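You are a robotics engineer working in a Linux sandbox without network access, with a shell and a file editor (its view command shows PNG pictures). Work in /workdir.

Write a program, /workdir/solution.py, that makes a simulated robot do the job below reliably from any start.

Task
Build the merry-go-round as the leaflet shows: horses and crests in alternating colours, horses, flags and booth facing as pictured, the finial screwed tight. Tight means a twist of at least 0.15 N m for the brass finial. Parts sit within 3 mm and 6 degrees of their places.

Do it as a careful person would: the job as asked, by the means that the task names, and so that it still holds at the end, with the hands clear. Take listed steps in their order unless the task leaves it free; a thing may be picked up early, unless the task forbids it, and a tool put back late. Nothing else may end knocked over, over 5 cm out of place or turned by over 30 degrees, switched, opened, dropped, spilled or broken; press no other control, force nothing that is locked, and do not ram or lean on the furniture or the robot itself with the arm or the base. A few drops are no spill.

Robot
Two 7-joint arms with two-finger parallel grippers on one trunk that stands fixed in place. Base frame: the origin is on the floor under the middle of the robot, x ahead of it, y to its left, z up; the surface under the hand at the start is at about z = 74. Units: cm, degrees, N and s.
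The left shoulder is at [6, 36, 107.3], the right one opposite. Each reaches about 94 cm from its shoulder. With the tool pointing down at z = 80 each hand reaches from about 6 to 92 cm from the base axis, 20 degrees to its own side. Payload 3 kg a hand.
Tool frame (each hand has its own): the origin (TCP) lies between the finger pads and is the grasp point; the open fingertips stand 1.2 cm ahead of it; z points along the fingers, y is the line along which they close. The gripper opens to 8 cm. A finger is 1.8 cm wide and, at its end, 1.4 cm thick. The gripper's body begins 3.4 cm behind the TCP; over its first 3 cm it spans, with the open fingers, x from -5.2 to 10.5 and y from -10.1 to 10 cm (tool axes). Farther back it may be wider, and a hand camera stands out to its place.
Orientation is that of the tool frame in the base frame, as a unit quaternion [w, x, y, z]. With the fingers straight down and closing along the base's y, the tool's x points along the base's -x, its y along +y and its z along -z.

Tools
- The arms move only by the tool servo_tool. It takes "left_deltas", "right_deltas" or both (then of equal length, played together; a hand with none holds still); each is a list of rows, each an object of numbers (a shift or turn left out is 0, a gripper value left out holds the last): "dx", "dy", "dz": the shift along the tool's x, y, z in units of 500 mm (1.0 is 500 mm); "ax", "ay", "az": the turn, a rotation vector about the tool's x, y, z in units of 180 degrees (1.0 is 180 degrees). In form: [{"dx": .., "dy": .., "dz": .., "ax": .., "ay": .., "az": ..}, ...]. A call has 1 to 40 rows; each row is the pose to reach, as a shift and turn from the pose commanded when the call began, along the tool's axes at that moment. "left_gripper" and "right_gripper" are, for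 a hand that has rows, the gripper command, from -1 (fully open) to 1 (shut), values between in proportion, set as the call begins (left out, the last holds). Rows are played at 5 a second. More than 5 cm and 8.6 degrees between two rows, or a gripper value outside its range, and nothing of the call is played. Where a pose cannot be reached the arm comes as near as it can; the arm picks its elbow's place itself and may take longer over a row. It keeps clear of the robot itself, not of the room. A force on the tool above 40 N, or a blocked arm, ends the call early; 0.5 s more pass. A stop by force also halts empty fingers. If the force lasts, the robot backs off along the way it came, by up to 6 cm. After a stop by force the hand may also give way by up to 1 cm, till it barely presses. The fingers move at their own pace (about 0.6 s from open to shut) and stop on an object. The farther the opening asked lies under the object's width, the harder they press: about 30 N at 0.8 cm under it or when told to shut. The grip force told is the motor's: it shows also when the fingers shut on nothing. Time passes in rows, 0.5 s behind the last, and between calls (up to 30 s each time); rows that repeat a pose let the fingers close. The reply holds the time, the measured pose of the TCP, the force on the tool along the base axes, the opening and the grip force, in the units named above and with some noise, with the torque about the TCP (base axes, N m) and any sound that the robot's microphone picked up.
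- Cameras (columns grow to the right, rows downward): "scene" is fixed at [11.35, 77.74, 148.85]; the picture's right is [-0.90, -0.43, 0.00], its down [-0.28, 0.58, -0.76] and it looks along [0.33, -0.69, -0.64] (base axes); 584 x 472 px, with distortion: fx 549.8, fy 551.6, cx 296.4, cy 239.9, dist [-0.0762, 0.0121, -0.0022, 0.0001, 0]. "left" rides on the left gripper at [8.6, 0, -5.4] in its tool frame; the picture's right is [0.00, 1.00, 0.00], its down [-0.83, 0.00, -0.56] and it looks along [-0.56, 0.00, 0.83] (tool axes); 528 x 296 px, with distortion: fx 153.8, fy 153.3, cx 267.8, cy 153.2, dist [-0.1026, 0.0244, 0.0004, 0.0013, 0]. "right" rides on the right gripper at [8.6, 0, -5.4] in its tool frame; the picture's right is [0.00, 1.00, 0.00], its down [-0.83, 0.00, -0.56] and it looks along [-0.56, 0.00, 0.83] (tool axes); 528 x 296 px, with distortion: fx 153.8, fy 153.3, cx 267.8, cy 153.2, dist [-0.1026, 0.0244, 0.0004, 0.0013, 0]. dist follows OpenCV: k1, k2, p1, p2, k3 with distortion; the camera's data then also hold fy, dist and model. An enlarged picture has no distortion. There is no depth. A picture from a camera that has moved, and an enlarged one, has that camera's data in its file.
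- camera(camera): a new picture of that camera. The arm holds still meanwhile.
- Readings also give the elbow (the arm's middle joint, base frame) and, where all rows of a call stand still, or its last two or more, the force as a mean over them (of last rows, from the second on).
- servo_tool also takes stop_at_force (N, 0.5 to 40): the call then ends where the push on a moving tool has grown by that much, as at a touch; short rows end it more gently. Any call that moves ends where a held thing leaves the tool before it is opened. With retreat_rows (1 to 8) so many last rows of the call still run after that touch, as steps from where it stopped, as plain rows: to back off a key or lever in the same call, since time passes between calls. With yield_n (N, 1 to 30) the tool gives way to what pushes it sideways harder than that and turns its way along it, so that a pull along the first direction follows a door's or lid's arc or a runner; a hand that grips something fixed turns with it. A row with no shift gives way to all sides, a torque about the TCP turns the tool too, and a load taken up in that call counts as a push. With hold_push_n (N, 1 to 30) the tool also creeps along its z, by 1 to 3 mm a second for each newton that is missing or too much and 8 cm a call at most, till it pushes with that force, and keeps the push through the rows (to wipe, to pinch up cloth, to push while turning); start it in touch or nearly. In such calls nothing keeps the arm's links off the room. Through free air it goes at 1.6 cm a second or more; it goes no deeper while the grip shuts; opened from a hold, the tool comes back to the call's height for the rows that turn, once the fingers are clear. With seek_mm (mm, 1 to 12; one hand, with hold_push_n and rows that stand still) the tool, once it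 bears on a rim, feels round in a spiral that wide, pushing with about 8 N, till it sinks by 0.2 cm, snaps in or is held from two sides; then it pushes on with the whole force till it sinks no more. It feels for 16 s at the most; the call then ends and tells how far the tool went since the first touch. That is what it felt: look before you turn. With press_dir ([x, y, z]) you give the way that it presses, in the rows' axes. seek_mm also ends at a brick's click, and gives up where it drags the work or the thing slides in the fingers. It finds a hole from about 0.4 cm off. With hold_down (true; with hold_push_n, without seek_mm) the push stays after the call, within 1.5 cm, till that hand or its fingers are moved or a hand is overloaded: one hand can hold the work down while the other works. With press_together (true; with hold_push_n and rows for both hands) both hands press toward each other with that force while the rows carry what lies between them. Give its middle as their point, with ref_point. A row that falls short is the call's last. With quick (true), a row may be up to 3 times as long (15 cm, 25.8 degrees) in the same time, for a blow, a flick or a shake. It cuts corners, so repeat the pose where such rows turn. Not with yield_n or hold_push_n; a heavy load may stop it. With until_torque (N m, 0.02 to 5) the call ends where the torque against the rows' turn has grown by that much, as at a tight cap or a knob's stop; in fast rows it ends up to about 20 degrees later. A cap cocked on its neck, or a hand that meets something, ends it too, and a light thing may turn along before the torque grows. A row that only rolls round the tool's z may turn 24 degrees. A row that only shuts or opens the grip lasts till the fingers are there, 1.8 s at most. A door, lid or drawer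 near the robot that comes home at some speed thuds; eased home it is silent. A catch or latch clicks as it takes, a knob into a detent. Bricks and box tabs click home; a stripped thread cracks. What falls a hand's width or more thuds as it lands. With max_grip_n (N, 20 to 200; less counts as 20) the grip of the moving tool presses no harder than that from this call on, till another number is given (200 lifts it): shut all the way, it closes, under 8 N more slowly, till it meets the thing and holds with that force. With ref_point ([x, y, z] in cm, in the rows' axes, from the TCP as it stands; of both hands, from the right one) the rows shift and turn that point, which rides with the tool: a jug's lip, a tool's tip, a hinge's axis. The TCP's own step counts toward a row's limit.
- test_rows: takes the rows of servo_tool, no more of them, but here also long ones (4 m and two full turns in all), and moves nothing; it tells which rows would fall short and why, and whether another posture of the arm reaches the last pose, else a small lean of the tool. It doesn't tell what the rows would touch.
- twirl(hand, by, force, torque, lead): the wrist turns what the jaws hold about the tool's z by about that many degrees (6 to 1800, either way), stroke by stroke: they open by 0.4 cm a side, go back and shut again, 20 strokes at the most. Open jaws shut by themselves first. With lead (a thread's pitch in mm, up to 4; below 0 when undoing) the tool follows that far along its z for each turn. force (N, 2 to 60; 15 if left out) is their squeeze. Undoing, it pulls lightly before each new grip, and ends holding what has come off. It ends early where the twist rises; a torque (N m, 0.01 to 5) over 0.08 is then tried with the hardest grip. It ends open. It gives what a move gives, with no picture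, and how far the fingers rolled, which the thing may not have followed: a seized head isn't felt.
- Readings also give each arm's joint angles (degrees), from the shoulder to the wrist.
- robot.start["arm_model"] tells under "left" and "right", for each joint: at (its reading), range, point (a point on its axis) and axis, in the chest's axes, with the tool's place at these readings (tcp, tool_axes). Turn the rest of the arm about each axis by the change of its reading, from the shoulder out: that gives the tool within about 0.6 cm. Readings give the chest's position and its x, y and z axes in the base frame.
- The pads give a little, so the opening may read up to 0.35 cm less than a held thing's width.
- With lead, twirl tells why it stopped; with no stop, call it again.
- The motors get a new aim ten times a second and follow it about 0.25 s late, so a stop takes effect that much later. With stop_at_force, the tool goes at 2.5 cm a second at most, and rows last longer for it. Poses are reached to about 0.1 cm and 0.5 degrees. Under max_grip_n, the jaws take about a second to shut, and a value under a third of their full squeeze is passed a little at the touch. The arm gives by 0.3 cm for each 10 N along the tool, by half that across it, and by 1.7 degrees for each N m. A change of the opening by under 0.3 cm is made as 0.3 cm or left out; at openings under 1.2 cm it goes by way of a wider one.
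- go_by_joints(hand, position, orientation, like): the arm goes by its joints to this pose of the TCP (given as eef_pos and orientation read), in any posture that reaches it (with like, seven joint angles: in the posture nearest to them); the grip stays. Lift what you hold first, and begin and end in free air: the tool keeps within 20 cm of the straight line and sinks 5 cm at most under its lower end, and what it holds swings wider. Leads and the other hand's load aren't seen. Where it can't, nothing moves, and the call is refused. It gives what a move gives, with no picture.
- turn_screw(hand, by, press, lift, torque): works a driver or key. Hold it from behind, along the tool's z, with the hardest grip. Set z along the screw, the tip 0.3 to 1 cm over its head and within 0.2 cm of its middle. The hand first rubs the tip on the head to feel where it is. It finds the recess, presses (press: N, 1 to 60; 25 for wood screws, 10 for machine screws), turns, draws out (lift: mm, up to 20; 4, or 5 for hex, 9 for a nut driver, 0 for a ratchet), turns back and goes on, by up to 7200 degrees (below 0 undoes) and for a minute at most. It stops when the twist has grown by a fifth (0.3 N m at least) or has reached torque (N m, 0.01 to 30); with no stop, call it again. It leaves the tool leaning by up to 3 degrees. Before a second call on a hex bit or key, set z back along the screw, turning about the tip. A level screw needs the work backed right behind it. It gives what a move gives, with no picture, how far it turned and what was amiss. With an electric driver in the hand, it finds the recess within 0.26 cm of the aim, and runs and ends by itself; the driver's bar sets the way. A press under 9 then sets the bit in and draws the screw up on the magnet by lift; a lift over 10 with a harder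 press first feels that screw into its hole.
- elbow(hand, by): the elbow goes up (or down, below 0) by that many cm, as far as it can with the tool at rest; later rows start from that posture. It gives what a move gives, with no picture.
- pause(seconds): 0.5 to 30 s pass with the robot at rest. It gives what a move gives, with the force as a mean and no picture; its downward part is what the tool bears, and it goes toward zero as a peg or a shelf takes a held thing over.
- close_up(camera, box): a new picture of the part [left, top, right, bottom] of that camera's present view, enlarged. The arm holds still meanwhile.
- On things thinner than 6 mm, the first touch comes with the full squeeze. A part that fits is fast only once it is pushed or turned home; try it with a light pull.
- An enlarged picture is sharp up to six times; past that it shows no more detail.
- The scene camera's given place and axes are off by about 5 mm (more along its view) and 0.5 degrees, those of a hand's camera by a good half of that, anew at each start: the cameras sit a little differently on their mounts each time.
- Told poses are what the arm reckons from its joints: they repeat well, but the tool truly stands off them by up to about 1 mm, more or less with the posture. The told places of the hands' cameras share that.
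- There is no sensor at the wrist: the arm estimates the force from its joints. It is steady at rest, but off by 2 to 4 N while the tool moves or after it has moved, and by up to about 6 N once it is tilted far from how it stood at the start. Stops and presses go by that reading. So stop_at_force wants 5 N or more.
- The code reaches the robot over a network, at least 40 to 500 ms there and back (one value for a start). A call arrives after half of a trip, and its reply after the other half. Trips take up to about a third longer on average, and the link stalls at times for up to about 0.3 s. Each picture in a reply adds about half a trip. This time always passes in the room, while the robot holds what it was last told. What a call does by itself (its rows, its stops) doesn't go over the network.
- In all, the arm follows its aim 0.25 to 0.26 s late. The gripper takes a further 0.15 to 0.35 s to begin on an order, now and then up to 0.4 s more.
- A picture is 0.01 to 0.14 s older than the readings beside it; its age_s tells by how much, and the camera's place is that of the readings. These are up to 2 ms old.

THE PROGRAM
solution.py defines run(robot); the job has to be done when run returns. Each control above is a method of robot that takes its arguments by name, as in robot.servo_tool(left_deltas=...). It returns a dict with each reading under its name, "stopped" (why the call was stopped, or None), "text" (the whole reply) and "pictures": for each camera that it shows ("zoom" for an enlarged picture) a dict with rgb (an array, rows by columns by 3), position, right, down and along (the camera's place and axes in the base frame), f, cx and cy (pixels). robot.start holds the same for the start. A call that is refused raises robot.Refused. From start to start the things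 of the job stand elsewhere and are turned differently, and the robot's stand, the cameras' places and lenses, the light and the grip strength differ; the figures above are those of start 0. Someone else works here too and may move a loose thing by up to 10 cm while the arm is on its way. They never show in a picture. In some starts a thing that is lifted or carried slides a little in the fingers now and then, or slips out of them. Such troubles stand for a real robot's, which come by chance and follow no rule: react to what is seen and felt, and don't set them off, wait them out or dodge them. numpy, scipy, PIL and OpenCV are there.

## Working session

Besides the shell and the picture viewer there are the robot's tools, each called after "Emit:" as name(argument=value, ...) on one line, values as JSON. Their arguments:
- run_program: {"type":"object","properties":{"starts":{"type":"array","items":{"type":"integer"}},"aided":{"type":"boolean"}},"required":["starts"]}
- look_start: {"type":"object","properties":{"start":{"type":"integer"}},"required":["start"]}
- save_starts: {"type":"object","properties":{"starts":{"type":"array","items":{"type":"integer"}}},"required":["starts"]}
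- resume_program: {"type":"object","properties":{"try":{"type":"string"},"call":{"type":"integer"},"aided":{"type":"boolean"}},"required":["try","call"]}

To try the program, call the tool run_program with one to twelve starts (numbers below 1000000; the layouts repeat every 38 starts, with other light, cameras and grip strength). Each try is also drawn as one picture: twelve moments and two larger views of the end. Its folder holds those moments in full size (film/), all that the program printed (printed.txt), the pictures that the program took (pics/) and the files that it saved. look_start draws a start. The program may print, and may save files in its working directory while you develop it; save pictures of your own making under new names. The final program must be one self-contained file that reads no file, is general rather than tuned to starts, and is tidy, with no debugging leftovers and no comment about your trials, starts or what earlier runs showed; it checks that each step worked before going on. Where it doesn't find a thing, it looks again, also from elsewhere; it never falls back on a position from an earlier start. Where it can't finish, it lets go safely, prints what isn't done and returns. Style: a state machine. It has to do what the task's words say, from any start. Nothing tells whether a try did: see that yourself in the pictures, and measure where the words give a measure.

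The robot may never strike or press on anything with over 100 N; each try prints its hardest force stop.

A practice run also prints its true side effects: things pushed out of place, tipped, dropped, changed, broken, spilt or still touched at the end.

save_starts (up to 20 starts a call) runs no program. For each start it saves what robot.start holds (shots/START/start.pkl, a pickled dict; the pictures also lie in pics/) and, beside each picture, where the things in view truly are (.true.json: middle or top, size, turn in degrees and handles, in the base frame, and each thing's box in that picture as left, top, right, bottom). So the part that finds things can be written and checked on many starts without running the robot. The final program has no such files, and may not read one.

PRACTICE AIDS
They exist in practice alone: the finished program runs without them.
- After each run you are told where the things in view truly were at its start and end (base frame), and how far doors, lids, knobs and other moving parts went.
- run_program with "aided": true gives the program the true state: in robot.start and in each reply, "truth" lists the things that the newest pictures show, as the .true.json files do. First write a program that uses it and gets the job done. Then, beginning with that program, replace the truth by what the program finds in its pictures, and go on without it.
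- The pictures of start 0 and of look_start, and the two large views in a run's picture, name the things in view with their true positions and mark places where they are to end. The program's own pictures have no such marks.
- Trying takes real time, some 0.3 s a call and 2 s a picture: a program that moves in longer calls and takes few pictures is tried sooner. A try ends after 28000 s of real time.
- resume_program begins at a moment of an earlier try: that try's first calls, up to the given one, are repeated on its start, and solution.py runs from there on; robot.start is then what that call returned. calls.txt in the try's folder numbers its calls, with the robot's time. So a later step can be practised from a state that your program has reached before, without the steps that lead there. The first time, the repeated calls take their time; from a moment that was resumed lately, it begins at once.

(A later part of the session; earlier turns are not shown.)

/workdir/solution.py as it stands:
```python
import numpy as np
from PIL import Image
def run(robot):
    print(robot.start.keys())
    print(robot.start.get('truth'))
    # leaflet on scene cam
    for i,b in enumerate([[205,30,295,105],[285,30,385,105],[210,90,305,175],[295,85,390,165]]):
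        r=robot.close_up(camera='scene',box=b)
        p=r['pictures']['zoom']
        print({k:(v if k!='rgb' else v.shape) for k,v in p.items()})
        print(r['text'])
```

View /workdir/pics/leaf.png

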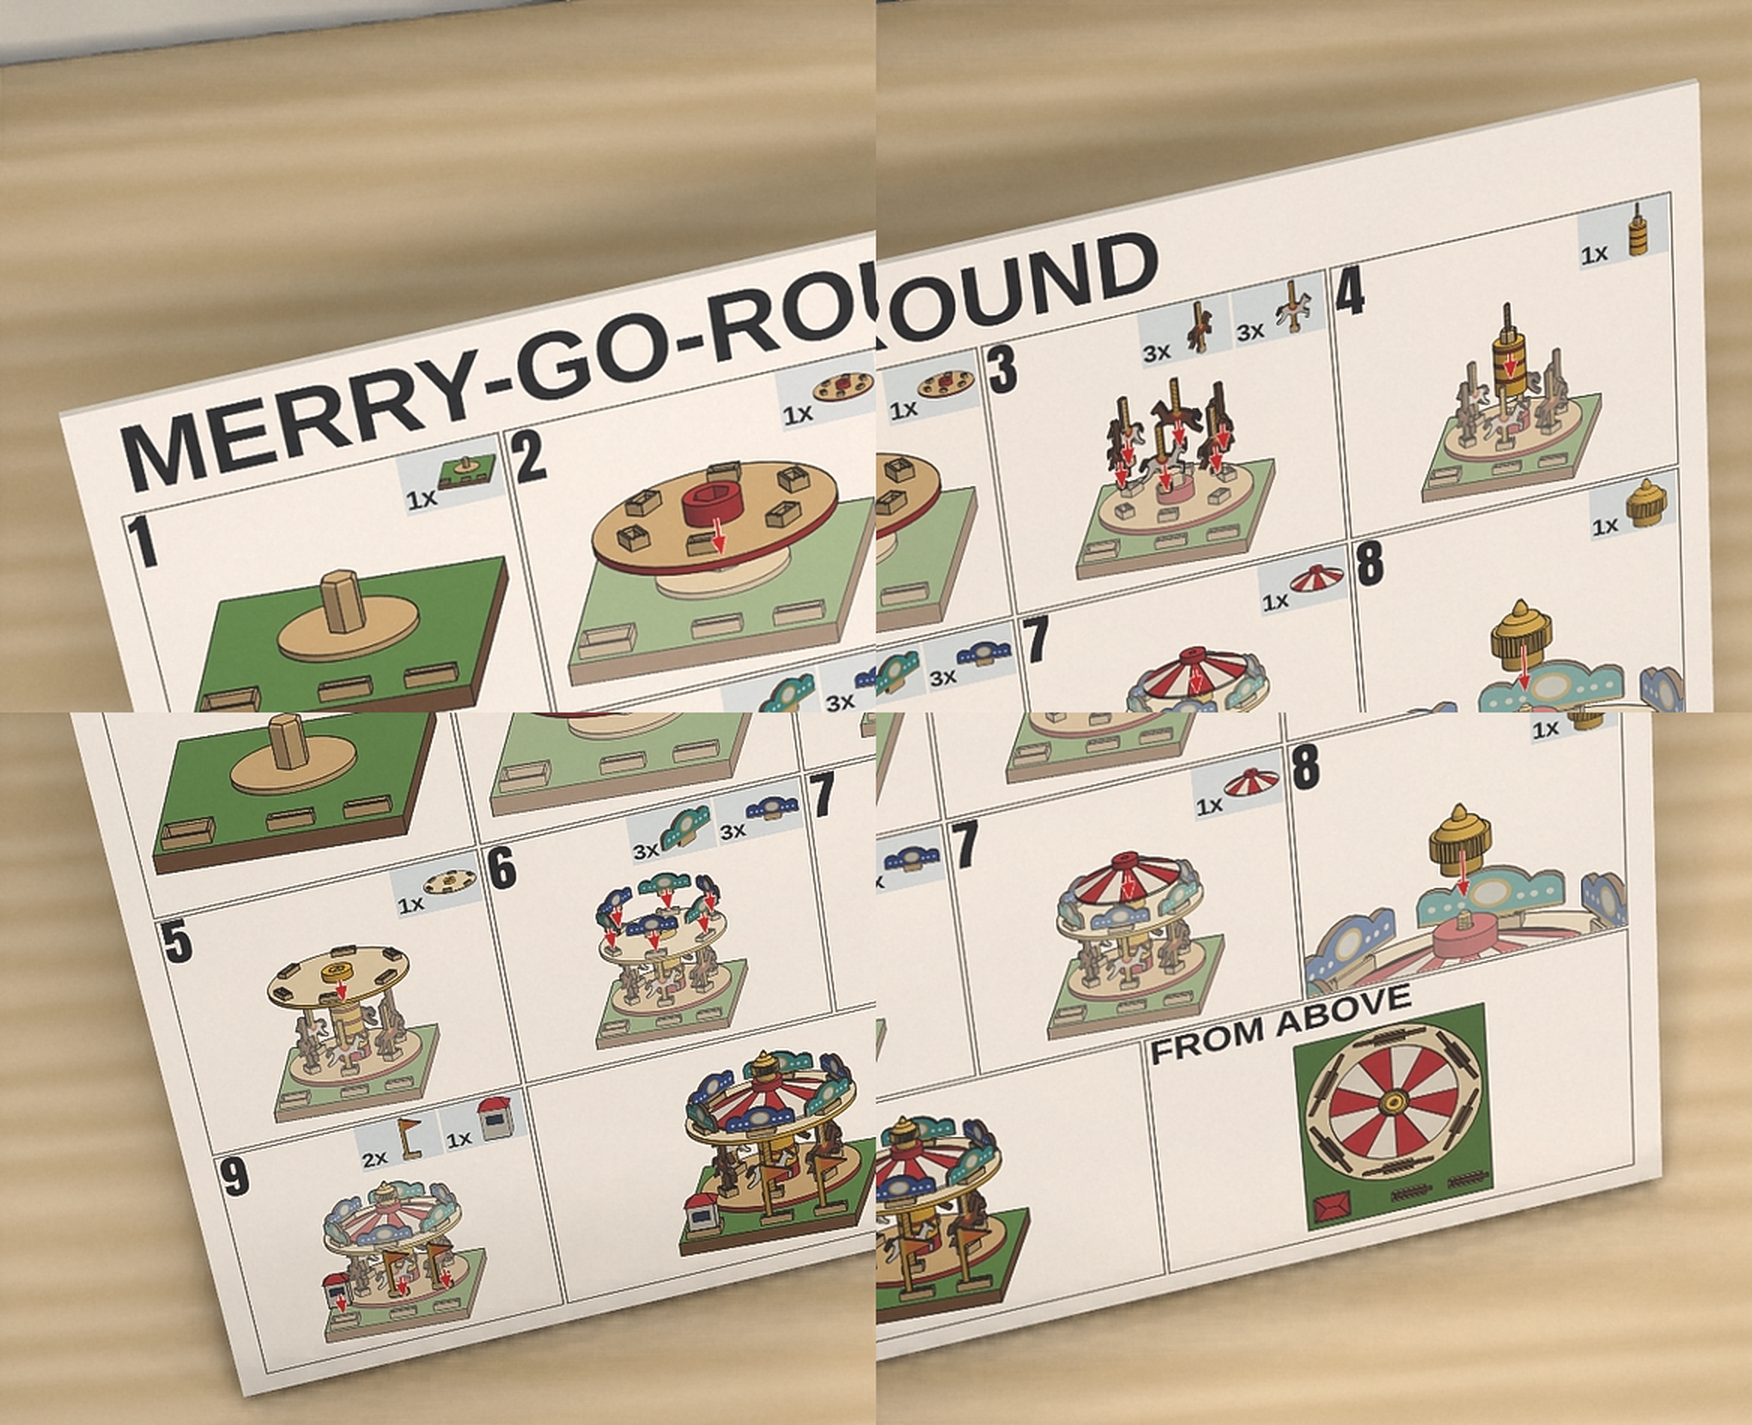

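```bash
cd /workdir; python3 - <<'E'
import json,pickle
import numpy as np
names=set()
for i in range(38):
    s=pickle.load(open(f'shots/{i}/start.pkl','rb'))
    T={}
    for c in ['scene','left','right']:
        for t in json.load(open(f'shots/{i}/pics/000_{c}.true.json'))['things']:
            T[(t['name'],tuple(t['centre']))]=t; names.add(t['name'])
    g=lambda n:[t for k,t in sorted(T.items()) if t['name']==n]
    f=lambda t:f"({t['centre'][0]:.0f},{t['centre'][1]:.0f},{t['centre'][2]:.1f}|{t['yaw']:.0f}|{t['tilt']})"
    print(i,len(T),'pl',*map(f,g('fairground plinth')),'plat',*map(f,g('round platform')),'col',*map(f,g('centre column')),'deck',*map(f,g('upper deck')),'h',f(g('carousel horse')[0]),f(g('carousel horse')[-1]),'c',f(g('painted crest')[0]),f(g('painted crest')[-1]), 'tilts',max(t['tilt'] for t in g('carousel horse')+g('painted crest')), 'cam',np.round(s['pictures']['scene']['position']).astype(int),s['pictures']['scene']['f'],s['pictures']['left']['f'],s['pictures']['right']['f'])
print(names)
E
python3 -c "
from PIL import Image
ims=[Image.open(f'shots/{i}/pics/000_right.png') for i in range(38)]
for k in range(2):
    W=Image.new('RGB',(400*5,260*4))
    for i,im in enumerate(ims[k*20:k*20+20]): W.paste(im.crop((64,0,464,260)),((i%5)*400,(i//5)*260))
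    W.save(f'pics/m{k}.png')
"
```

```text
0 16 pl (49,-8,76.9|79|0) plat (58,34,75.8|33|0) col (40,-36,80.3|8|0) deck (57,-44,75.5|117|0) h (38,25,78.6|-90|0) (60,13,78.6|-90|0) c (34,-26,76.3|-87|0) (57,-25,76.3|-87|0) tilts 0 cam [ 11  78 149] 549.8 153.8 153.8
1 16 pl (64,-2,76.9|-93|0) plat (72,34,75.8|74|0) col (55,-29,80.3|-87|0) deck (73,-37,75.5|151|0) h (53,30,78.6|-90|0) (75,18,78.6|-90|0) c (52,-20,76.3|-87|0) (75,-19,76.3|-87|0) tilts 0 cam [ 40  96 111] 592.0 153.8 153.8
2 16 pl (71,4,76.9|-117|0) plat (85,51,75.8|133|0) col (61,-23,80.3|46|0) deck (78,-30,75.5|-91|0) h (63,40,78.6|-90|0) (85,28,78.6|-90|0) c (61,-15,76.3|-91|0) (84,-15,76.3|-91|0) tilts 0 cam [ 16 118 163] 592.0 153.8 153.8
3 16 pl (55,2,76.9|-90|0) plat (65,47,75.8|-141|5) col (42,-24,80.3|-121|0) deck (65,-33,75.5|36|0) h (44,36,78.6|-91|0) (66,24,78.6|-91|0) c (41,-16,76.3|-87|0) (64,-15,76.3|-87|0) tilts 0 cam [  7  -2 189] 582.8 153.8 153.8
4 16 pl (65,-9,76.9|-97|0) plat (74,30,75.8|-52|0) col (49,-40,80.3|-69|0) deck (68,-46,75.5|-90|0) h (53,25,78.6|-90|0) (75,14,78.6|-90|0) c (51,-31,76.3|-90|0) (74,-31,76.3|-90|0) tilts 0 cam [  9 -90 118] 491.5 153.8 153.8
5 16 pl (53,2,76.9|95|0) plat (66,41,75.8|-147|0) col (44,-25,80.3|-74|0) deck (63,-39,75.5|105|0) h (43,39,78.6|-90|0) (65,27,78.6|-90|0) c (42,-18,76.3|-90|0) (66,-18,76.3|-90|0) tilts 0 cam [ 28  34 190] 517.8 153.8 153.8
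6 16 pl (58,-1,76.9|-164|0) plat (69,45,75.8|-62|0) col (45,-32,80.3|115|0) deck (71,-40,75.5|-96|0) h (47,38,78.6|-93|0) (68,24,78.6|-93|0) c (47,-22,76.3|-91|0) (70,-23,76.3|-91|0) tilts 0 cam [  9 147 192] 592.0 153.8 153.8
7 16 pl (59,2,76.9|-77|0) plat (72,43,75.8|87|0) col (54,-23,80.3|179|0) deck (70,-33,75.5|147|0) h (48,37,78.6|-93|0) (70,23,78.6|-93|0) c (44,-16,76.3|-88|0) (67,-15,76.3|-88|0) tilts 0 cam [ 15  14 226] 592.0 153.8 153.8
8 16 pl (68,-11,76.9|-164|0) plat (78,32,75.8|113|0) col (58,-37,80.3|8|0) deck (77,-44,75.5|-174|0) h (56,28,78.6|-93|0) (78,15,78.6|-93|0) c (58,-30,76.3|-88|0) (80,-29,76.3|-88|0) tilts 0 cam [ 37 -64 169] 474.0 153.8 153.8
9 16 pl (59,5,76.9|-126|0) plat (69,44,75.8|-152|0) col (53,-24,80.3|-61|0) deck (71,-32,75.5|-165|0) h (46,40,78.6|-92|0) (68,27,78.6|-92|0) c (47,-17,76.3|-86|0) (70,-15,76.3|-86|0) tilts 0 cam [ 26 -76 199] 592.0 153.8 153.8
10 16 pl (72,-5,76.9|-104|0) plat (78,42,75.8|-141|5) col (60,-31,80.3|-176|0) deck (76,-40,75.5|-55|0) h (58,30,78.6|-90|0) (80,18,78.6|-90|0) c (56,-24,76.3|-87|0) (79,-23,76.3|-87|0) tilts 0 cam [ 17  81 146] 592.0 153.8 153.8
11 16 pl (68,-2,76.9|-86|0) plat (72,36,75.8|6|0) col (58,-35,80.3|-63|0) deck (73,-40,75.5|-4|0) h (53,31,78.6|-92|0) (75,18,78.6|-92|0) c (53,-26,76.3|-87|0) (76,-25,76.3|-87|0) tilts 0 cam [ 17 102 169] 592.0 153.8 153.8
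12 16 pl (60,-5,76.9|87|0) plat (64,42,75.8|42|0) col (55,-30,80.3|-2|0) deck (67,-38,75.5|92|0) h (46,38,78.6|-87|0) (70,20,78.6|-87|0) c (47,-21,76.3|-87|0) (70,-20,76.3|-87|0) tilts 0 cam [  4  77 143] 551.5 153.8 153.8
13 16 pl (60,7,76.9|11|0) plat (72,44,75.8|-69|0) col (50,-23,80.3|-102|0) deck (64,-28,75.5|-90|0) h (47,42,78.6|-97|0) (67,28,78.6|-97|0) c (48,-13,76.3|-90|0) (70,-13,76.3|-90|0) tilts 0 cam [ 29  25 185] 563.6 153.8 153.8
14 16 pl (50,-8,76.9|-169|0) plat (56,37,75.8|-153|5) col (42,-36,80.3|-98|0) deck (57,-48,75.5|-115|0) h (38,25,78.6|-90|0) (60,13,78.6|-90|0) c (38,-28,76.3|-90|0) (60,-28,76.3|-90|0) tilts 0 cam [ -8 124 115] 592.0 153.8 153.8
15 16 pl (58,0,76.9|103|0) plat (71,37,75.8|140|0) col (54,-34,80.3|92|0) deck (67,-35,75.5|9|0) h (47,33,78.6|-90|0) (70,21,78.6|-90|0) c (47,-23,76.3|-86|0) (70,-21,76.3|-86|0) tilts 0 cam [ 26  18 184] 521.4 153.8 153.8
16 16 pl (64,-3,76.9|-96|0) plat (76,32,75.8|-22|0) col (52,-41,80.3|-132|0) deck (72,-43,75.5|14|0) h (53,30,78.6|-93|0) (74,17,78.6|-93|0) c (53,-27,76.3|-89|0) (76,-27,76.3|-89|0) tilts 0 cam [-32 -73 228] 592.0 153.8 153.8
17 16 pl (56,8,76.9|-137|0) plat (68,48,75.8|30|0) col (57,-20,80.3|71|0) deck (71,-29,75.5|-1|0) h (45,44,78.6|-97|0) (66,29,78.6|-97|0) c (45,-12,76.3|-86|0) (68,-11,76.3|-86|0) tilts 0 cam [ 14 102 122] 592.0 153.8 153.8
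18 16 pl (64,12,76.9|97|0) plat (75,53,75.8|-165|0) col (65,-23,80.3|163|0) deck (78,-24,75.5|-174|0) h (53,45,78.6|-90|0) (75,34,78.6|-90|0) c (52,-8,76.3|-90|0) (76,-8,76.3|-90|0) tilts 0 cam [ 33  37 188] 570.7 153.8 153.8
19 16 pl (66,-3,76.9|3|0) plat (71,36,75.8|-80|0) col (50,-34,80.3|154|0) deck (72,-42,75.5|112|0) h (51,40,78.6|-86|0) (75,23,78.6|-86|0) c (50,-26,76.3|-83|0) (73,-24,76.3|-83|0) tilts 0 cam [-18 -97 222] 592.0 153.8 153.8
20 16 pl (74,6,76.9|171|0) plat (74,45,75.8|-90|0) col (61,-22,80.3|-72|0) deck (75,-27,75.5|-89|0) h (58,43,78.6|-90|0) (80,31,78.6|-90|0) c (57,-13,76.3|-89|0) (80,-12,76.3|-89|0) tilts 0 cam [ 43  39 183] 492.9 153.8 153.8
21 16 pl (62,-0,76.9|-138|0) plat (76,41,75.8|24|0) col (58,-33,80.3|-22|0) deck (74,-42,75.5|10|0) h (53,33,78.6|-92|0) (75,20,78.6|-92|0) c (52,-23,76.3|-90|0) (76,-23,76.3|-90|0) tilts 0 cam [ 26  88 122] 585.3 153.8 153.8
22 16 pl (60,4,76.9|-30|0) plat (73,43,75.8|8|0) col (54,-31,80.3|6|0) deck (70,-36,75.5|-116|0) h (48,38,78.6|-92|0) (70,25,78.6|-92|0) c (47,-22,76.3|-86|0) (70,-21,76.3|-86|0) tilts 0 cam [ 20  79 155] 546.8 153.8 153.8
23 16 pl (57,7,76.9|61|0) plat (72,42,75.8|-163|6) col (54,-25,80.3|10|0) deck (74,-30,75.5|-98|5) h (47,41,78.6|-91|0) (69,29,78.6|-91|0) c (48,-13,76.3|-90|0) (70,-13,76.3|-90|0) tilts 0 cam [  7 110 166] 592.0 153.8 153.8
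24 16 pl (63,-5,76.9|119|0) plat (72,38,75.8|-78|0) col (57,-35,80.3|13|0) deck (74,-41,75.5|141|0) h (52,31,78.6|-96|0) (73,17,78.6|-96|0) c (52,-23,76.3|-90|0) (76,-23,76.3|-90|0) tilts 0 cam [ 36 -27 191] 502.5 153.8 153.8
25 16 pl (62,7,76.9|5|0) plat (70,49,75.8|-115|0) col (54,-19,80.3|-108|0) deck (70,-27,75.5|24|0) h (47,42,78.6|-97|0) (68,27,78.6|-97|0) c (47,-12,76.3|-86|0) (70,-10,76.3|-86|0) tilts 0 cam [ 31  98 142] 496.3 153.8 153.8
26 16 pl (53,3,76.9|159|0) plat (61,44,75.8|131|0) col (46,-28,80.3|0|0) deck (67,-35,75.5|-82|0) h (40,35,78.6|-93|0) (61,22,78.6|-93|0) c (42,-20,76.3|-90|0) (65,-20,76.3|-90|0) tilts 0 cam [ -1  74 156] 592.0 153.8 153.8
27 16 pl (63,14,76.9|-99|0) plat (74,56,75.8|-51|0) col (53,-13,80.3|-97|0) deck (72,-24,75.5|31|0) h (51,48,78.6|-94|0) (72,34,78.6|-94|0) c (52,-4,76.3|-97|0) (75,-7,76.3|-97|0) tilts 0 cam [ 29  93 157] 554.2 153.8 153.8
28 16 pl (51,10,76.9|0|0) plat (58,53,75.8|-166|0) col (40,-17,80.3|-90|0) deck (63,-26,75.5|-171|5) h (38,44,78.6|-91|0) (60,32,78.6|-91|0) c (38,-8,76.3|-90|0) (60,-8,76.3|-90|0) tilts 0 cam [  9 119 171] 592.0 153.8 153.8
29 16 pl (60,3,76.9|111|0) plat (63,43,75.8|-86|0) col (49,-24,80.3|-88|0) deck (74,-33,75.5|95|5) h (46,46,78.6|-86|0) (69,29,78.6|-86|0) c (47,-15,76.3|-88|0) (70,-14,76.3|-88|0) tilts 0 cam [ 11  37 218] 592.0 153.8 153.8
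30 16 pl (66,9,76.9|83|0) plat (83,48,75.8|79|5) col (58,-20,80.3|-91|0) deck (72,-28,75.5|-1|0) h (57,43,78.6|-91|0) (79,30,78.6|-91|0) c (56,-11,76.3|-91|0) (79,-11,76.3|-91|0) tilts 0 cam [ 16 102 173] 592.0 153.8 153.8
31 16 pl (61,1,76.9|-97|0) plat (61,42,75.8|27|0) col (50,-25,80.3|-89|0) deck (69,-33,75.5|175|0) h (45,37,78.6|-80|0) (70,22,78.6|-80|0) c (48,-16,76.3|-89|0) (70,-16,76.3|-89|0) tilts 0 cam [  4 114 161] 592.0 153.8 153.8
32 16 pl (53,-11,76.9|-11|0) plat (64,35,75.8|149|0) col (44,-38,80.3|-95|0) deck (61,-46,75.5|-2|0) h (43,25,78.6|-90|0) (65,13,78.6|-90|0) c (42,-29,76.3|-95|0) (65,-31,76.3|-95|0) tilts 0 cam [ 35  83 143] 480.0 153.8 153.8
33 16 pl (51,5,76.9|-84|0) plat (62,47,75.8|-13|0) col (43,-26,80.3|-81|0) deck (66,-30,75.5|-117|0) h (43,40,78.6|-90|0) (65,28,78.6|-90|0) c (40,-18,76.3|-81|0) (62,-14,76.3|-81|0) tilts 0 cam [  7  45 221] 592.0 153.8 153.8
34 16 pl (51,-1,76.9|-2|0) plat (69,39,75.8|22|6) col (41,-32,80.3|-179|0) deck (67,-36,75.5|-103|0) h (43,35,78.6|-93|0) (65,22,78.6|-93|0) c (40,-23,76.3|-82|0) (63,-20,76.3|-82|0) tilts 0 cam [ -3 -69 146] 556.3 153.8 153.8
35 16 pl (47,-7,76.9|-108|0) plat (58,35,75.8|-157|0) col (46,-40,80.3|-94|0) deck (62,-43,75.5|-30|5) h (34,28,78.6|-90|0) (56,16,78.6|-90|0) c (34,-27,76.3|-84|0) (57,-25,76.3|-84|0) tilts 0 cam [ 11 -85 203] 592.0 153.8 153.8
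36 16 pl (71,10,76.9|163|0) plat (82,52,75.8|-46|0) col (66,-28,80.3|-171|0) deck (83,-30,75.5|-122|0) h (63,42,78.6|-91|0) (85,29,78.6|-91|0) c (62,-13,76.3|-90|0) (86,-13,76.3|-90|0) tilts 0 cam [ 24  38 223] 592.0 153.8 153.8
37 16 pl (64,6,76.9|-107|0) plat (72,50,75.8|48|0) col (51,-22,80.3|21|0) deck (76,-31,75.5|75|0) h (53,40,78.6|-90|0) (75,28,78.6|-90|0) c (52,-13,76.3|-90|0) (76,-13,76.3|-90|0) tilts 0 cam [ 29  81 166] 558.5 153.8 153.8
{'round platform', 'centre column', 'painted crest', 'carousel horse', 'upper deck', 'fairground plinth'}
```

View /workdir/pics/m0.png

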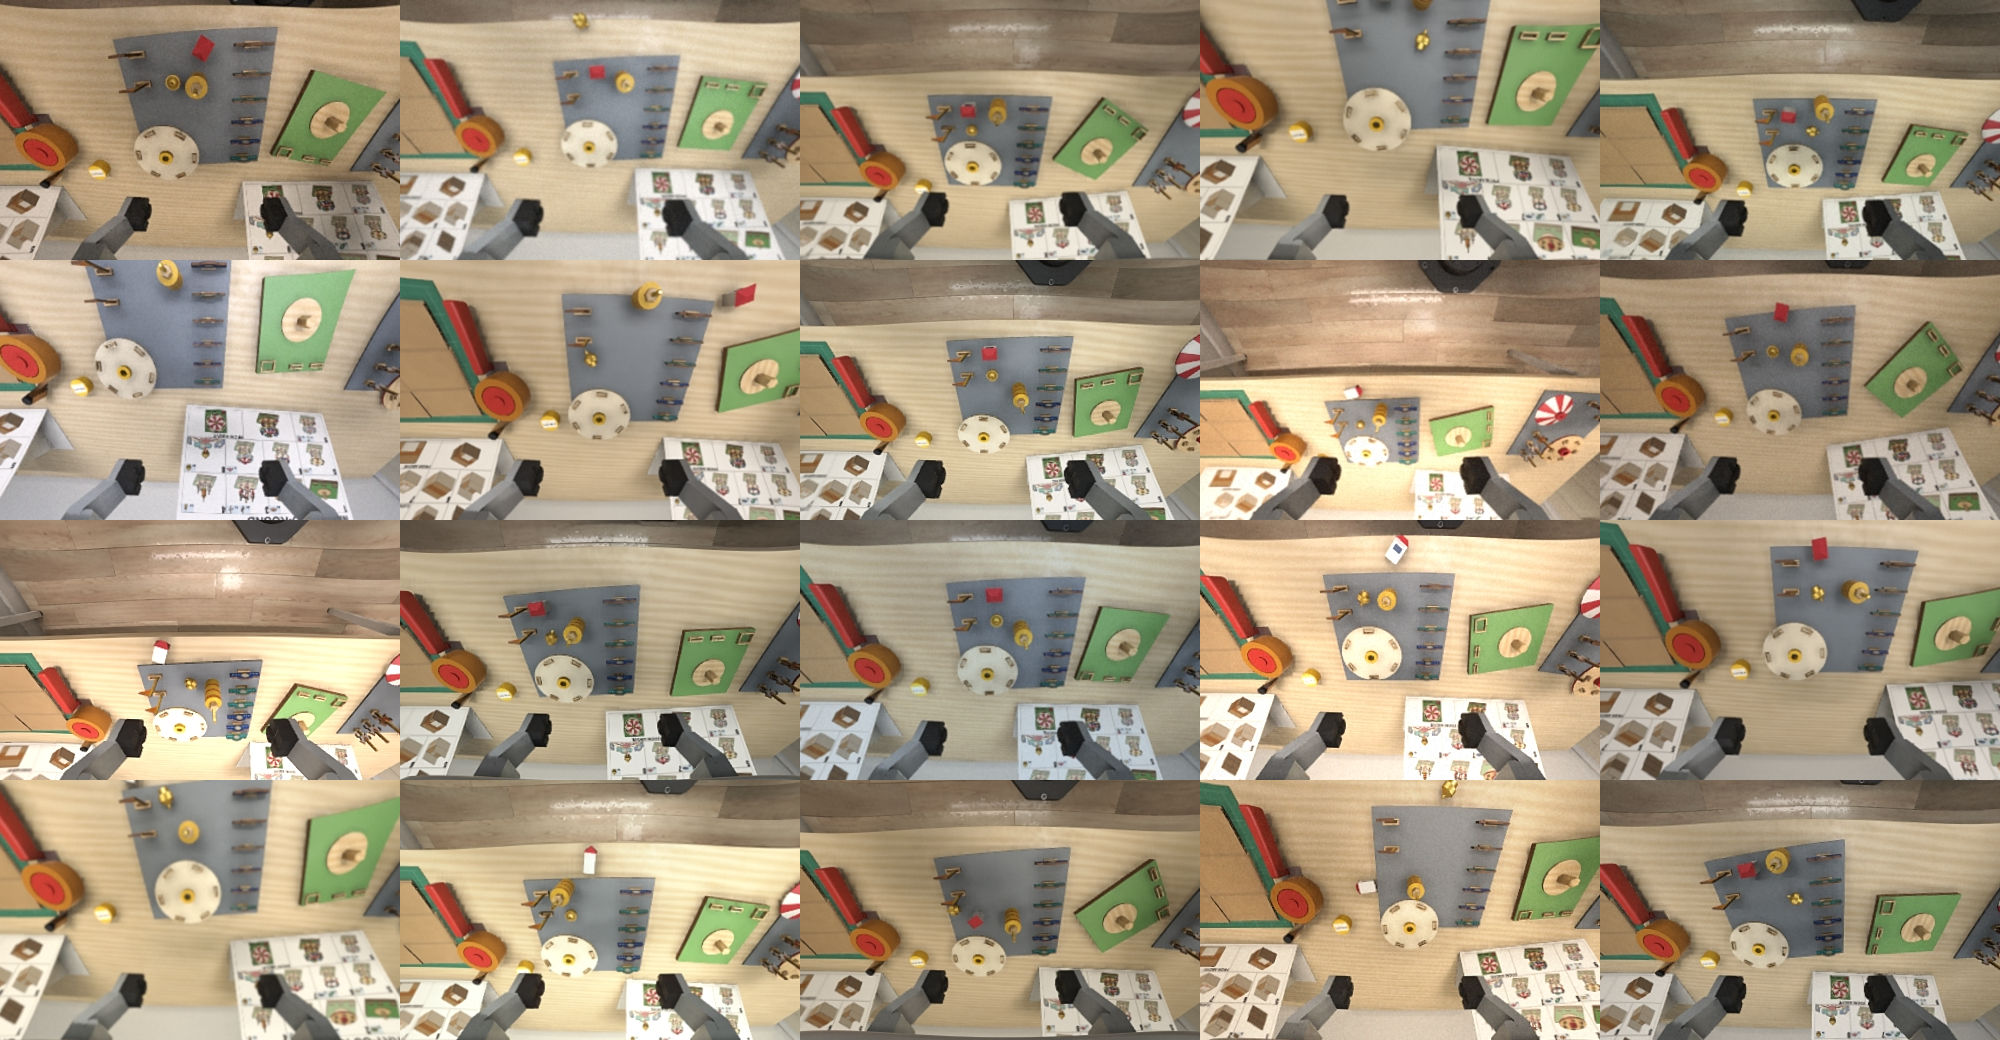

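```bash
mkdir -p /workdir/dev; cd /workdir; cat > dev/pre.py <<'E'
import numpy as np, time, pickle
from scipy.spatial.transform import Rotation as Rot
def quat2R(q): return Rot.from_quat([q[1],q[2],q[3],q[0]]).as_matrix()
def R2quat(R):
    q=Rot.from_matrix(R).as_quat(); return [float(q[3]),float(q[0]),float(q[1]),float(q[2])]
def Rz(a): return Rot.from_euler('z',a,degrees=True).as_matrix()
def Ry(a): return Rot.from_euler('y',a,degrees=True).as_matrix()
def Rx(a): return Rot.from_euler('x',a,degrees=True).as_matrix()
DOWN=np.diag([-1.,1,-1])
def down(yaw=0,pitch=0): return Rz(yaw)@DOWN@Ry(pitch)
CAMP=np.array([8.6,0,-5.4])
class B:
    def __init__(s,robot):
        s.r=robot; s.last=robot.start; s.n=0
    def upd(s,r):
        if 'left_eef_pos' in r: s.last=r
        return r
    def pose(s,h): return np.array(s.last[h+'_eef_pos'],float),quat2R(s.last[h+'_orientation'])
    def rows(s,h,p,R,step=4.,ang=8.):
        p0,R0=s.pose(h)
        d=R0.T@(np.array(p,float)-p0); w=Rot.from_matrix(R0.T@R).as_rotvec(degrees=True)
        n=int(max(1,np.ceil(np.linalg.norm(d)/step),np.ceil(np.linalg.norm(w)/ang)))
        return [dict(zip(['dx','dy','dz','ax','ay','az'],map(float,np.r_[d/50,w/180]*(i+1)/n))) for i in range(n)]
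    def move(s,h,p,R=None,grip=None,step=4.,ang=8.,hold=1,**k):
        if R is None: R=s.pose(h)[1]
        rows=s.rows(h,p,R,step,ang); rows+= [rows[-1]]*hold
        a={h+'_deltas':rows[:40]}
        if grip is not None: a[h+'_gripper']=grip
        r=s.upd(s.r.servo_tool(**a,**k))
        q,Q=s.pose(h)
        print('move',h,np.round(p,2),'->',np.round(q,2),'aerr %.2f'%np.degrees(Rot.from_matrix(Q.T@R).magnitude()),r['stopped'],'F',r[h+'_force'],'gap',r[h+'_finger_gap'],'t',r['clock'],'J',r[h+'_joint angles'],list(r.get('pictures',{})))
        return r
    def zoom(s,cam,pt,mag=6):
        # close-up around a base-frame point
        if cam=='scene': c=s.r.start['pictures']['scene']; pos,rt,dn,al=c['position'],c['right'],c['down'],c['along']
        else:
            c=s.r.start['pictures'][cam]; p,R=s.pose(cam); pos=p+R@CAMP; rt=R@[0,1,0]; dn=R@[-.8267,0,-.5626]; al=R@[-.5626,0,.8267]
        d=np.array(pt,float)-pos; x,y=d@rt/(d@al),d@dn/(d@al); r2=x*x+y*y; k=c['dist']; g=1+k[0]*r2+k[1]*r2*r2
        u,v=c['cx']+c['f']*x*g,c['cy']+c['fy']*y*g
        H,W=c['rgb'].shape[:2]; w,h=W/mag/2,H/mag/2
        u=np.clip(u,w,W-w); v=np.clip(v,h,H-h)
        r=s.upd(s.r.close_up(camera=cam,box=[int(round(t)) for t in (u-w,v-h,u+w,v+h)]))
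        return r
    def view(s,h,pt,dist,yaw=0,pitch=0,off=0):
        # put camera so it looks at pt from dist; off: degrees the point lies above the optical axis in picture
        R=down(yaw,pitch); a=np.radians(34.2-off); al=R@np.array([-np.sin(a),0,np.cos(a)])
        return s.move(h,np.array(pt,float)-al*dist-R@CAMP,R)
E
cat > dev/e1.py <<'E'
def run(robot):
    b=B(robot)
    T=robot.start['truth']
    r=b.move('left',[55,30,104],down())
    print(r['text'])
    r=b.move('right',[55,-30,104],down())
    # scene close-ups of leaflet
    for u in range(0,3):
        for v in range(0,3):
            robot.close_up(camera='scene',box=[225+70*u,15+60*v,225+70*u+80,15+60*v+65])
    print(robot.camera(camera='scene')['text'])
E
cat dev/pre.py dev/e1.py > solution.py
```

```text
(no output)
```

Emit:
run_program(starts=[3], aided=true)

```text
start 3: the program ran to its end; ended at 6 s after 12 calls; force stops 0; side effects: none; picture: runs/004_start3/film.png
truly, at the start (base frame, cm): fairground plinth middle [55.0, 1.7, 76.9], turned -90.0 degrees; round platform middle [65.2, 46.7, 75.8], turned -141.0 degrees; carousel horse middle [48.9, 42.8, 78.6], turned -91.0 degrees; carousel horse middle [43.6, 35.9, 78.6], turned -91.0 degrees; carousel horse middle [65.6, 23.5, 78.6], turned -91.0 degrees; carousel horse middle [43.7, 42.9, 78.6], turned -91.0 degrees; carousel horse middle [61.0, 23.5, 78.6], turned -91.0 degrees; carousel horse middle [56.4, 23.6, 78.6], turned -91.0 degrees; centre column middle [42.0, -23.8, 80.3], turned -121.0 degrees; upper deck middle [64.7, -33.1, 75.5], turned 36.0 degrees; painted crest middle [40.7, -16.3, 76.3], turned -87.0 degrees; painted crest middle [45.3, -16.1, 76.3], turned -87.0 degrees; painted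 crest middle [54.5, -15.6, 76.3], turned -87.0 degrees; painted crest middle [49.9, -15.8, 76.3], turned -87.0 degrees; painted crest middle [59.1, -15.3, 76.3], turned -87.0 degrees; painted crest middle [63.7, -15.1, 76.3], turned -87.0 degrees
truly, at the end (base frame, cm): fairground plinth middle [55.0, 1.7, 76.9], turned -90.0 degrees; round platform middle [65.2, 46.7, 75.8], turned -141.0 degrees; carousel horse middle [48.9, 42.8, 78.6], turned -91.0 degrees; carousel horse middle [43.6, 35.9, 78.6], turned -91.0 degrees; carousel horse middle [65.6, 23.5, 78.6], turned -91.0 degrees; carousel horse middle [43.7, 42.9, 78.6], turned -91.0 degrees; carousel horse middle [61.0, 23.5, 78.6], turned -91.0 degrees; carousel horse middle [56.4, 23.6, 78.6], turned -91.0 degrees; centre column middle [42.0, -23.8, 80.3], turned -121.0 degrees; upper deck middle [64.7, -33.1, 75.5], turned 36.0 degrees; painted crest middle [40.7, -16.3, 76.3], turned -87.0 degrees; painted crest middle [45.3, -16.1, 76.3], turned -87.0 degrees; painted crest middle [54.5, -15.6, 76.3], turned -87.0 degrees; painted crest middle [49.9, -15.8, 76.3], turned -87.0 degrees; painted crest middle [59.1, -15.3, 76.3], turned -87.0 degrees; painted crest middle [63.7, -15.1, 76.3], turned -87.0 degrees
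move left [ 55  30 104] -> [ 54.97  30.03 104.02] aerr 0.11 None F [0.5, -1.5, 1.8] gap 8.0 t 1.4 J [6.0, -7.2, 1.0, 131.8, 0.2, 55.4, 6.9] []
clock: 1.4
left_eef_pos: [54.97, 30.03, 104.02]
left_orientation: [0.0, -0.001, 1.0, 0.0]
left_force: [0.5, -1.5, 1.8]
left_torque: [0.01, -0.02, 0.06]
left_finger_gap: 8.0
left_grip_force: 0.0
left_joint angles: [6.0, -7.2, 1.0, 131.8, 0.2, 55.4, 6.9]
left_elbow: [10.2, 35.41, 139.71]
right_eef_pos: [59.24, -26.92, 102.98]
right_orientation: [0.0, 0.0, 1.0, 0.0]
right_force: [-0.3, 0.4, -0.1]
right_torque: [-0.06, -0.05, -0.07]
right_finger_gap: 8.0
right_grip_force: 0.1
right_joint angles: [5.7, 1.2, 4.0, 123.4, -0.1, 55.4, 9.7]
right_elbow: [14.81, -34.5, 138.71]
left joints allow a turn about the tool's z of: [210.0, -110.0]
chest position: [0.01, 0.02, 107.31]
chest axes: [[1.0, 0.0001, 0.0], [-0.0001, 1.0, 0.0], [0.0, 0.0, 1.0]]
move right [ 55 -30 104] -> [ 55.01 -30.08 104.05] aerr 0.11 None F [0.5, -0.6, -0.4] gap 8.0 t 2.7 J [4.3, -7.2, 2.5, 131.7, 0.4, 55.4, 6.5] []
taken
```

```bash
cd /workdir; cat > dev/mont.py <<'E'
import sys,glob
from PIL import Image, ImageDraw
# usage: mont.py out cols scale files...
out,cols,sc=sys.argv[1],int(sys.argv[2]),float(sys.argv[3])
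fs=sys.argv[4:]
ims=[Image.open(f).convert('RGB') for f in fs]
ims=[im.resize((int(im.width*sc),int(im.height*sc)),Image.LANCZOS) for im in ims]
w,h=max(i.width for i in ims),max(i.height for i in ims)
W=Image.new('RGB',(w*cols,h*((len(ims)+cols-1)//cols)))
for i,im in enumerate(ims):
    ImageDraw.Draw(im).text((3,3),fs[i].split('/')[-1],fill=(255,0,255))
    W.paste(im,((i%cols)*w,(i//cols)*h))
W.save(out)
E
python3 dev/mont.py pics/a.png 3 1.0 runs/004_start3/pics/*zoom.png
```

```text
(no output)
```

View /workdir/pics/a.png

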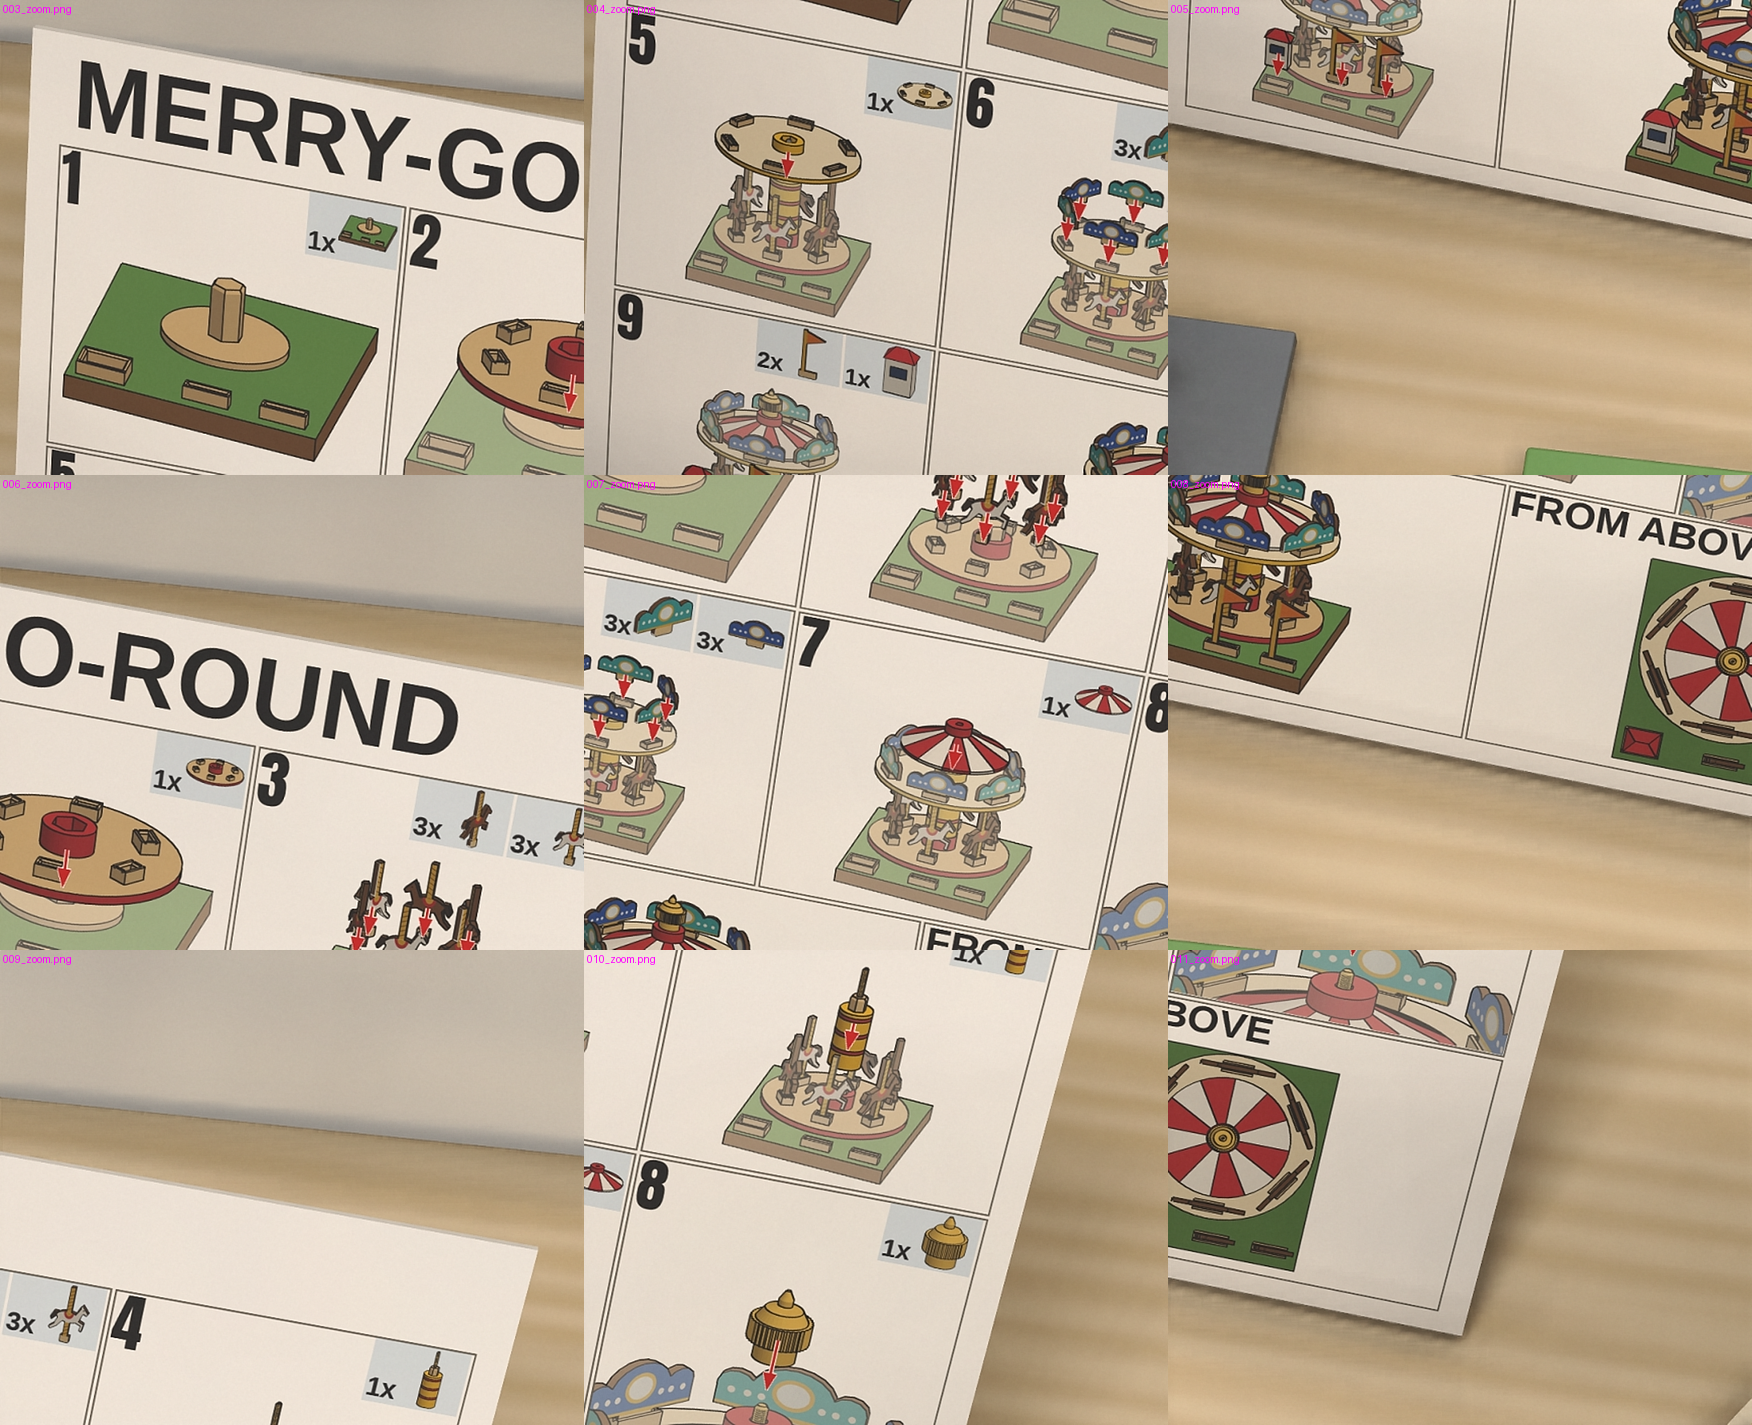

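```bash
cd /workdir; cat > dev/e2.py <<'E'
def run(robot):
    b=B(robot)
    def shot(h,pt,dist,yaw=0,pitch=0,off=0,mags=(3,),full=False):
        t=time.time()
        b.view(h,pt,dist,yaw,pitch,off); b.view(h,pt,dist,yaw,pitch,off)
        if full: robot.camera(camera=h)
        for m in mags:
            r=b.zoom(h,pt,m)
            print([t['name'] for t in r.get('truth',[])])
    b.move('right',[55,-35,104],down())
    b.move('left',[55,20,104],down())
    shot('left',[55,1.7,76],24,0,0,34,(2,),True)
    shot('left',[55,1.7,77],17,0,0,0,(5,))
    b.zoom('left',[47,7,76],5); b.zoom('left',[47,-2,76],4)
    shot('left',[61,23.5,79],19,0,0,-10,(3,),True)
    shot('left',[56.4,23.5,79],16,0,0,-15,(3,6))
    b.move('left',[55,30,104],down())
    shot('left',[65.2,46.7,76],22,0,0,34,(2,6),True)
    shot('left',[65.2,46.7,76],18,0,0,0,(2,6))
    shot('left',[43.6,39,78],18,0,0,-15,(3,),True)
    shot('left',[40,20,77],18,0,0,0,(3,),True)
    b.move('left',[55,30,104],down())
    shot('right',[64.7,-33.1,75.5],22,0,0,34,(2,6),True)
    shot('right',[64.7,-33.1,75.5],18,0,0,0,(2,6))
    b.move('right',[55,-35,104],down())
    shot('right',[42,-23.8,81],20,0,0,-15,(2.5,),True)
    shot('right',[40.7,-16.3,76],17,0,0,-15,(4,),True)
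    shot('right',[42,-38,78],20,0,0,-15,(3,),True)
E
cat dev/pre.py dev/e2.py > solution.py
```

```text
(no output)
```

Emit:
run_program(starts=[3], aided=true)

```text
start 3: the program ran to its end; ended at 58 s after 60 calls; force stops 0; side effects: none; picture: runs/005_start3/film.png
truly, at the start (base frame, cm): fairground plinth middle [55.0, 1.7, 76.9], turned -90.0 degrees; round platform middle [65.2, 46.7, 75.8], turned -141.0 degrees; carousel horse middle [48.9, 42.8, 78.6], turned -91.0 degrees; carousel horse middle [43.6, 35.9, 78.6], turned -91.0 degrees; carousel horse middle [65.6, 23.5, 78.6], turned -91.0 degrees; carousel horse middle [43.7, 42.9, 78.6], turned -91.0 degrees; carousel horse middle [61.0, 23.5, 78.6], turned -91.0 degrees; carousel horse middle [56.4, 23.6, 78.6], turned -91.0 degrees; centre column middle [42.0, -23.8, 80.3], turned -121.0 degrees; upper deck middle [64.7, -33.1, 75.5], turned 36.0 degrees; painted crest middle [40.7, -16.3, 76.3], turned -87.0 degrees; painted crest middle [45.3, -16.1, 76.3], turned -87.0 degrees; painted crest middle [54.5, -15.6, 76.3], turned -87.0 degrees; painted crest middle [49.9, -15.8, 76.3], turned -87.0 degrees; painted crest middle [59.1, -15.3, 76.3], turned -87.0 degrees; painted crest middle [63.7, -15.1, 76.3], turned -87.0 degrees
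truly, at the end (base frame, cm): fairground plinth middle [55.0, 1.7, 76.9], turned -90.0 degrees; round platform middle [65.2, 46.7, 75.8], turned -141.0 degrees; carousel horse middle [48.9, 42.8, 78.6], turned -91.0 degrees; carousel horse middle [43.6, 35.9, 78.6], turned -91.0 degrees; carousel horse middle [65.6, 23.5, 78.6], turned -91.0 degrees; carousel horse middle [43.7, 42.9, 78.6], turned -91.0 degrees; carousel horse middle [61.0, 23.5, 78.6], turned -91.0 degrees; carousel horse middle [56.4, 23.6, 78.6], turned -91.0 degrees; centre column middle [42.0, -23.8, 80.3], turned -121.0 degrees; upper deck middle [64.7, -33.1, 75.5], turned 36.0 degrees; painted crest middle [40.7, -16.3, 76.3], turned -87.0 degrees; painted crest middle [45.3, -16.1, 76.3], turned -87.0 degrees; painted crest middle [54.5, -15.6, 76.3], turned -87.0 degrees; painted crest middle [49.9, -15.8, 76.3], turned -87.0 degrees; painted crest middle [59.1, -15.3, 76.3], turned -87.0 degrees; painted crest middle [63.7, -15.1, 76.3], turned -87.0 degrees
d plinth', 'round platform', 'carousel horse', 'carousel horse', 'carousel horse', 'carousel horse', 'carousel horse', 'carousel horse', 'centre column', 'upper deck', 'painted crest', 'painted crest', 'painted crest', 'painted crest', 'painted crest', 'painted crest']
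['fairground plinth', 'round platform', 'carousel horse', 'carousel horse', 'carousel horse', 'carousel horse', 'carousel horse', 'carousel horse', 'centre column', 'upper deck', 'painted crest', 'painted crest', 'painted crest', 'painted crest', 'painted crest', 'painted crest']
move right [ 55 -35 104] -> [ 55.05 -35.01 104.03] aerr 0.11 None F [0.4, 0.4, -0.9] gap 8.0 t 46.4 J [1.5, -7.7, -0.4, 132.3, 0.0, 55.3, 1.1] []
move right [ 35.46 -23.8   88.67] -> [ 35.41 -23.7   88.76] aerr 0.00 None F [-0.1, -0.6, 0.0] gap 8.0 t 48.7 J [13.0, -17.9, 11.9, 170.5, 7.9, 27.2, 17.3] []
move right [ 35.46 -23.8   88.67] -> [ 35.41 -23.84  88.64] aerr 0.00 None F [-0.3, 0.3, -0.2] gap 8.0 t 49.8 J [13.0, -17.7, 11.8, 170.6, 7.9, 26.9, 17.1] []
['fairground plinth', 'round platform', 'carousel horse', 'carousel horse', 'carousel horse', 'carousel horse', 'carousel horse', 'carousel horse', 'centre column', 'upper deck', 'painted crest', 'painted crest', 'painted crest', 'painted crest', 'painted crest', 'painted crest']
move right [ 36.43 -16.3   81.71] -> [ 36.4  -16.28  81.71] aerr 0.49 None F [-0.4, 0.6, -1.1] gap 8.0 t 51.9 J [13.3, 5.3, 17.9, 162.1, -6.0, 13.2, 37.1] []
move right [ 36.43 -16.3   81.71] -> [ 36.42 -16.27  81.68] aerr 0.50 None F [-1.1, -0.3, -1.0] gap 8.0 t 53.0 J [14.1, 5.3, 16.8, 162.2, -8.8, 12.8, 39.6] []
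['fairground plinth', 'round platform', 'carousel horse', 'carousel horse', 'carousel horse', 'carousel horse', 'carousel horse', 'carousel horse', 'centre column', 'upper deck', 'painted crest', 'painted crest', 'painted crest', 'painted crest', 'painted crest', 'painted crest']
move right [ 35.46 -38.    85.67] -> [ 35.54 -38.02  85.61] aerr 0.50 None F [0.7, -0.1, -1.1] gap 8.0 t 55.9 J [-30.4, -15.4, 34.5, 173.8, 25.9, 21.0, -21.5] []
move right [ 35.46 -38.    85.67] -> [ 35.54 -38.07  85.68] aerr 0.32 None F [-0.1, -0.9, -1.1] gap 8.0 t 57.0 J [-32.9, -16.1, 37.9, 173.7, 27.3, 21.3, -21.5] []
['fairground plinth', 'round platform', 'carousel horse', 'carousel horse', 'carousel horse', 'carousel horse', 'carousel horse', 'carousel horse', 'centre column', 'upper deck', 'painted crest', 'painted crest', 'painted crest', 'painted crest', 'painted crest', 'painted crest']
```

```bash
cd /workdir; ls runs/005_start3/pics/*.png | wc -l; f=(runs/005_start3/pics/*zoom.png); python3 dev/mont.py pics/a.png 2 1.8 ${f[@]:0:6};  python3 dev/mont.py pics/b.png 2 1.8 ${f[@]:6:6};  python3 dev/mont.py pics/c.png 2 1.8 ${f[@]:12:8}
```

```text
32
```

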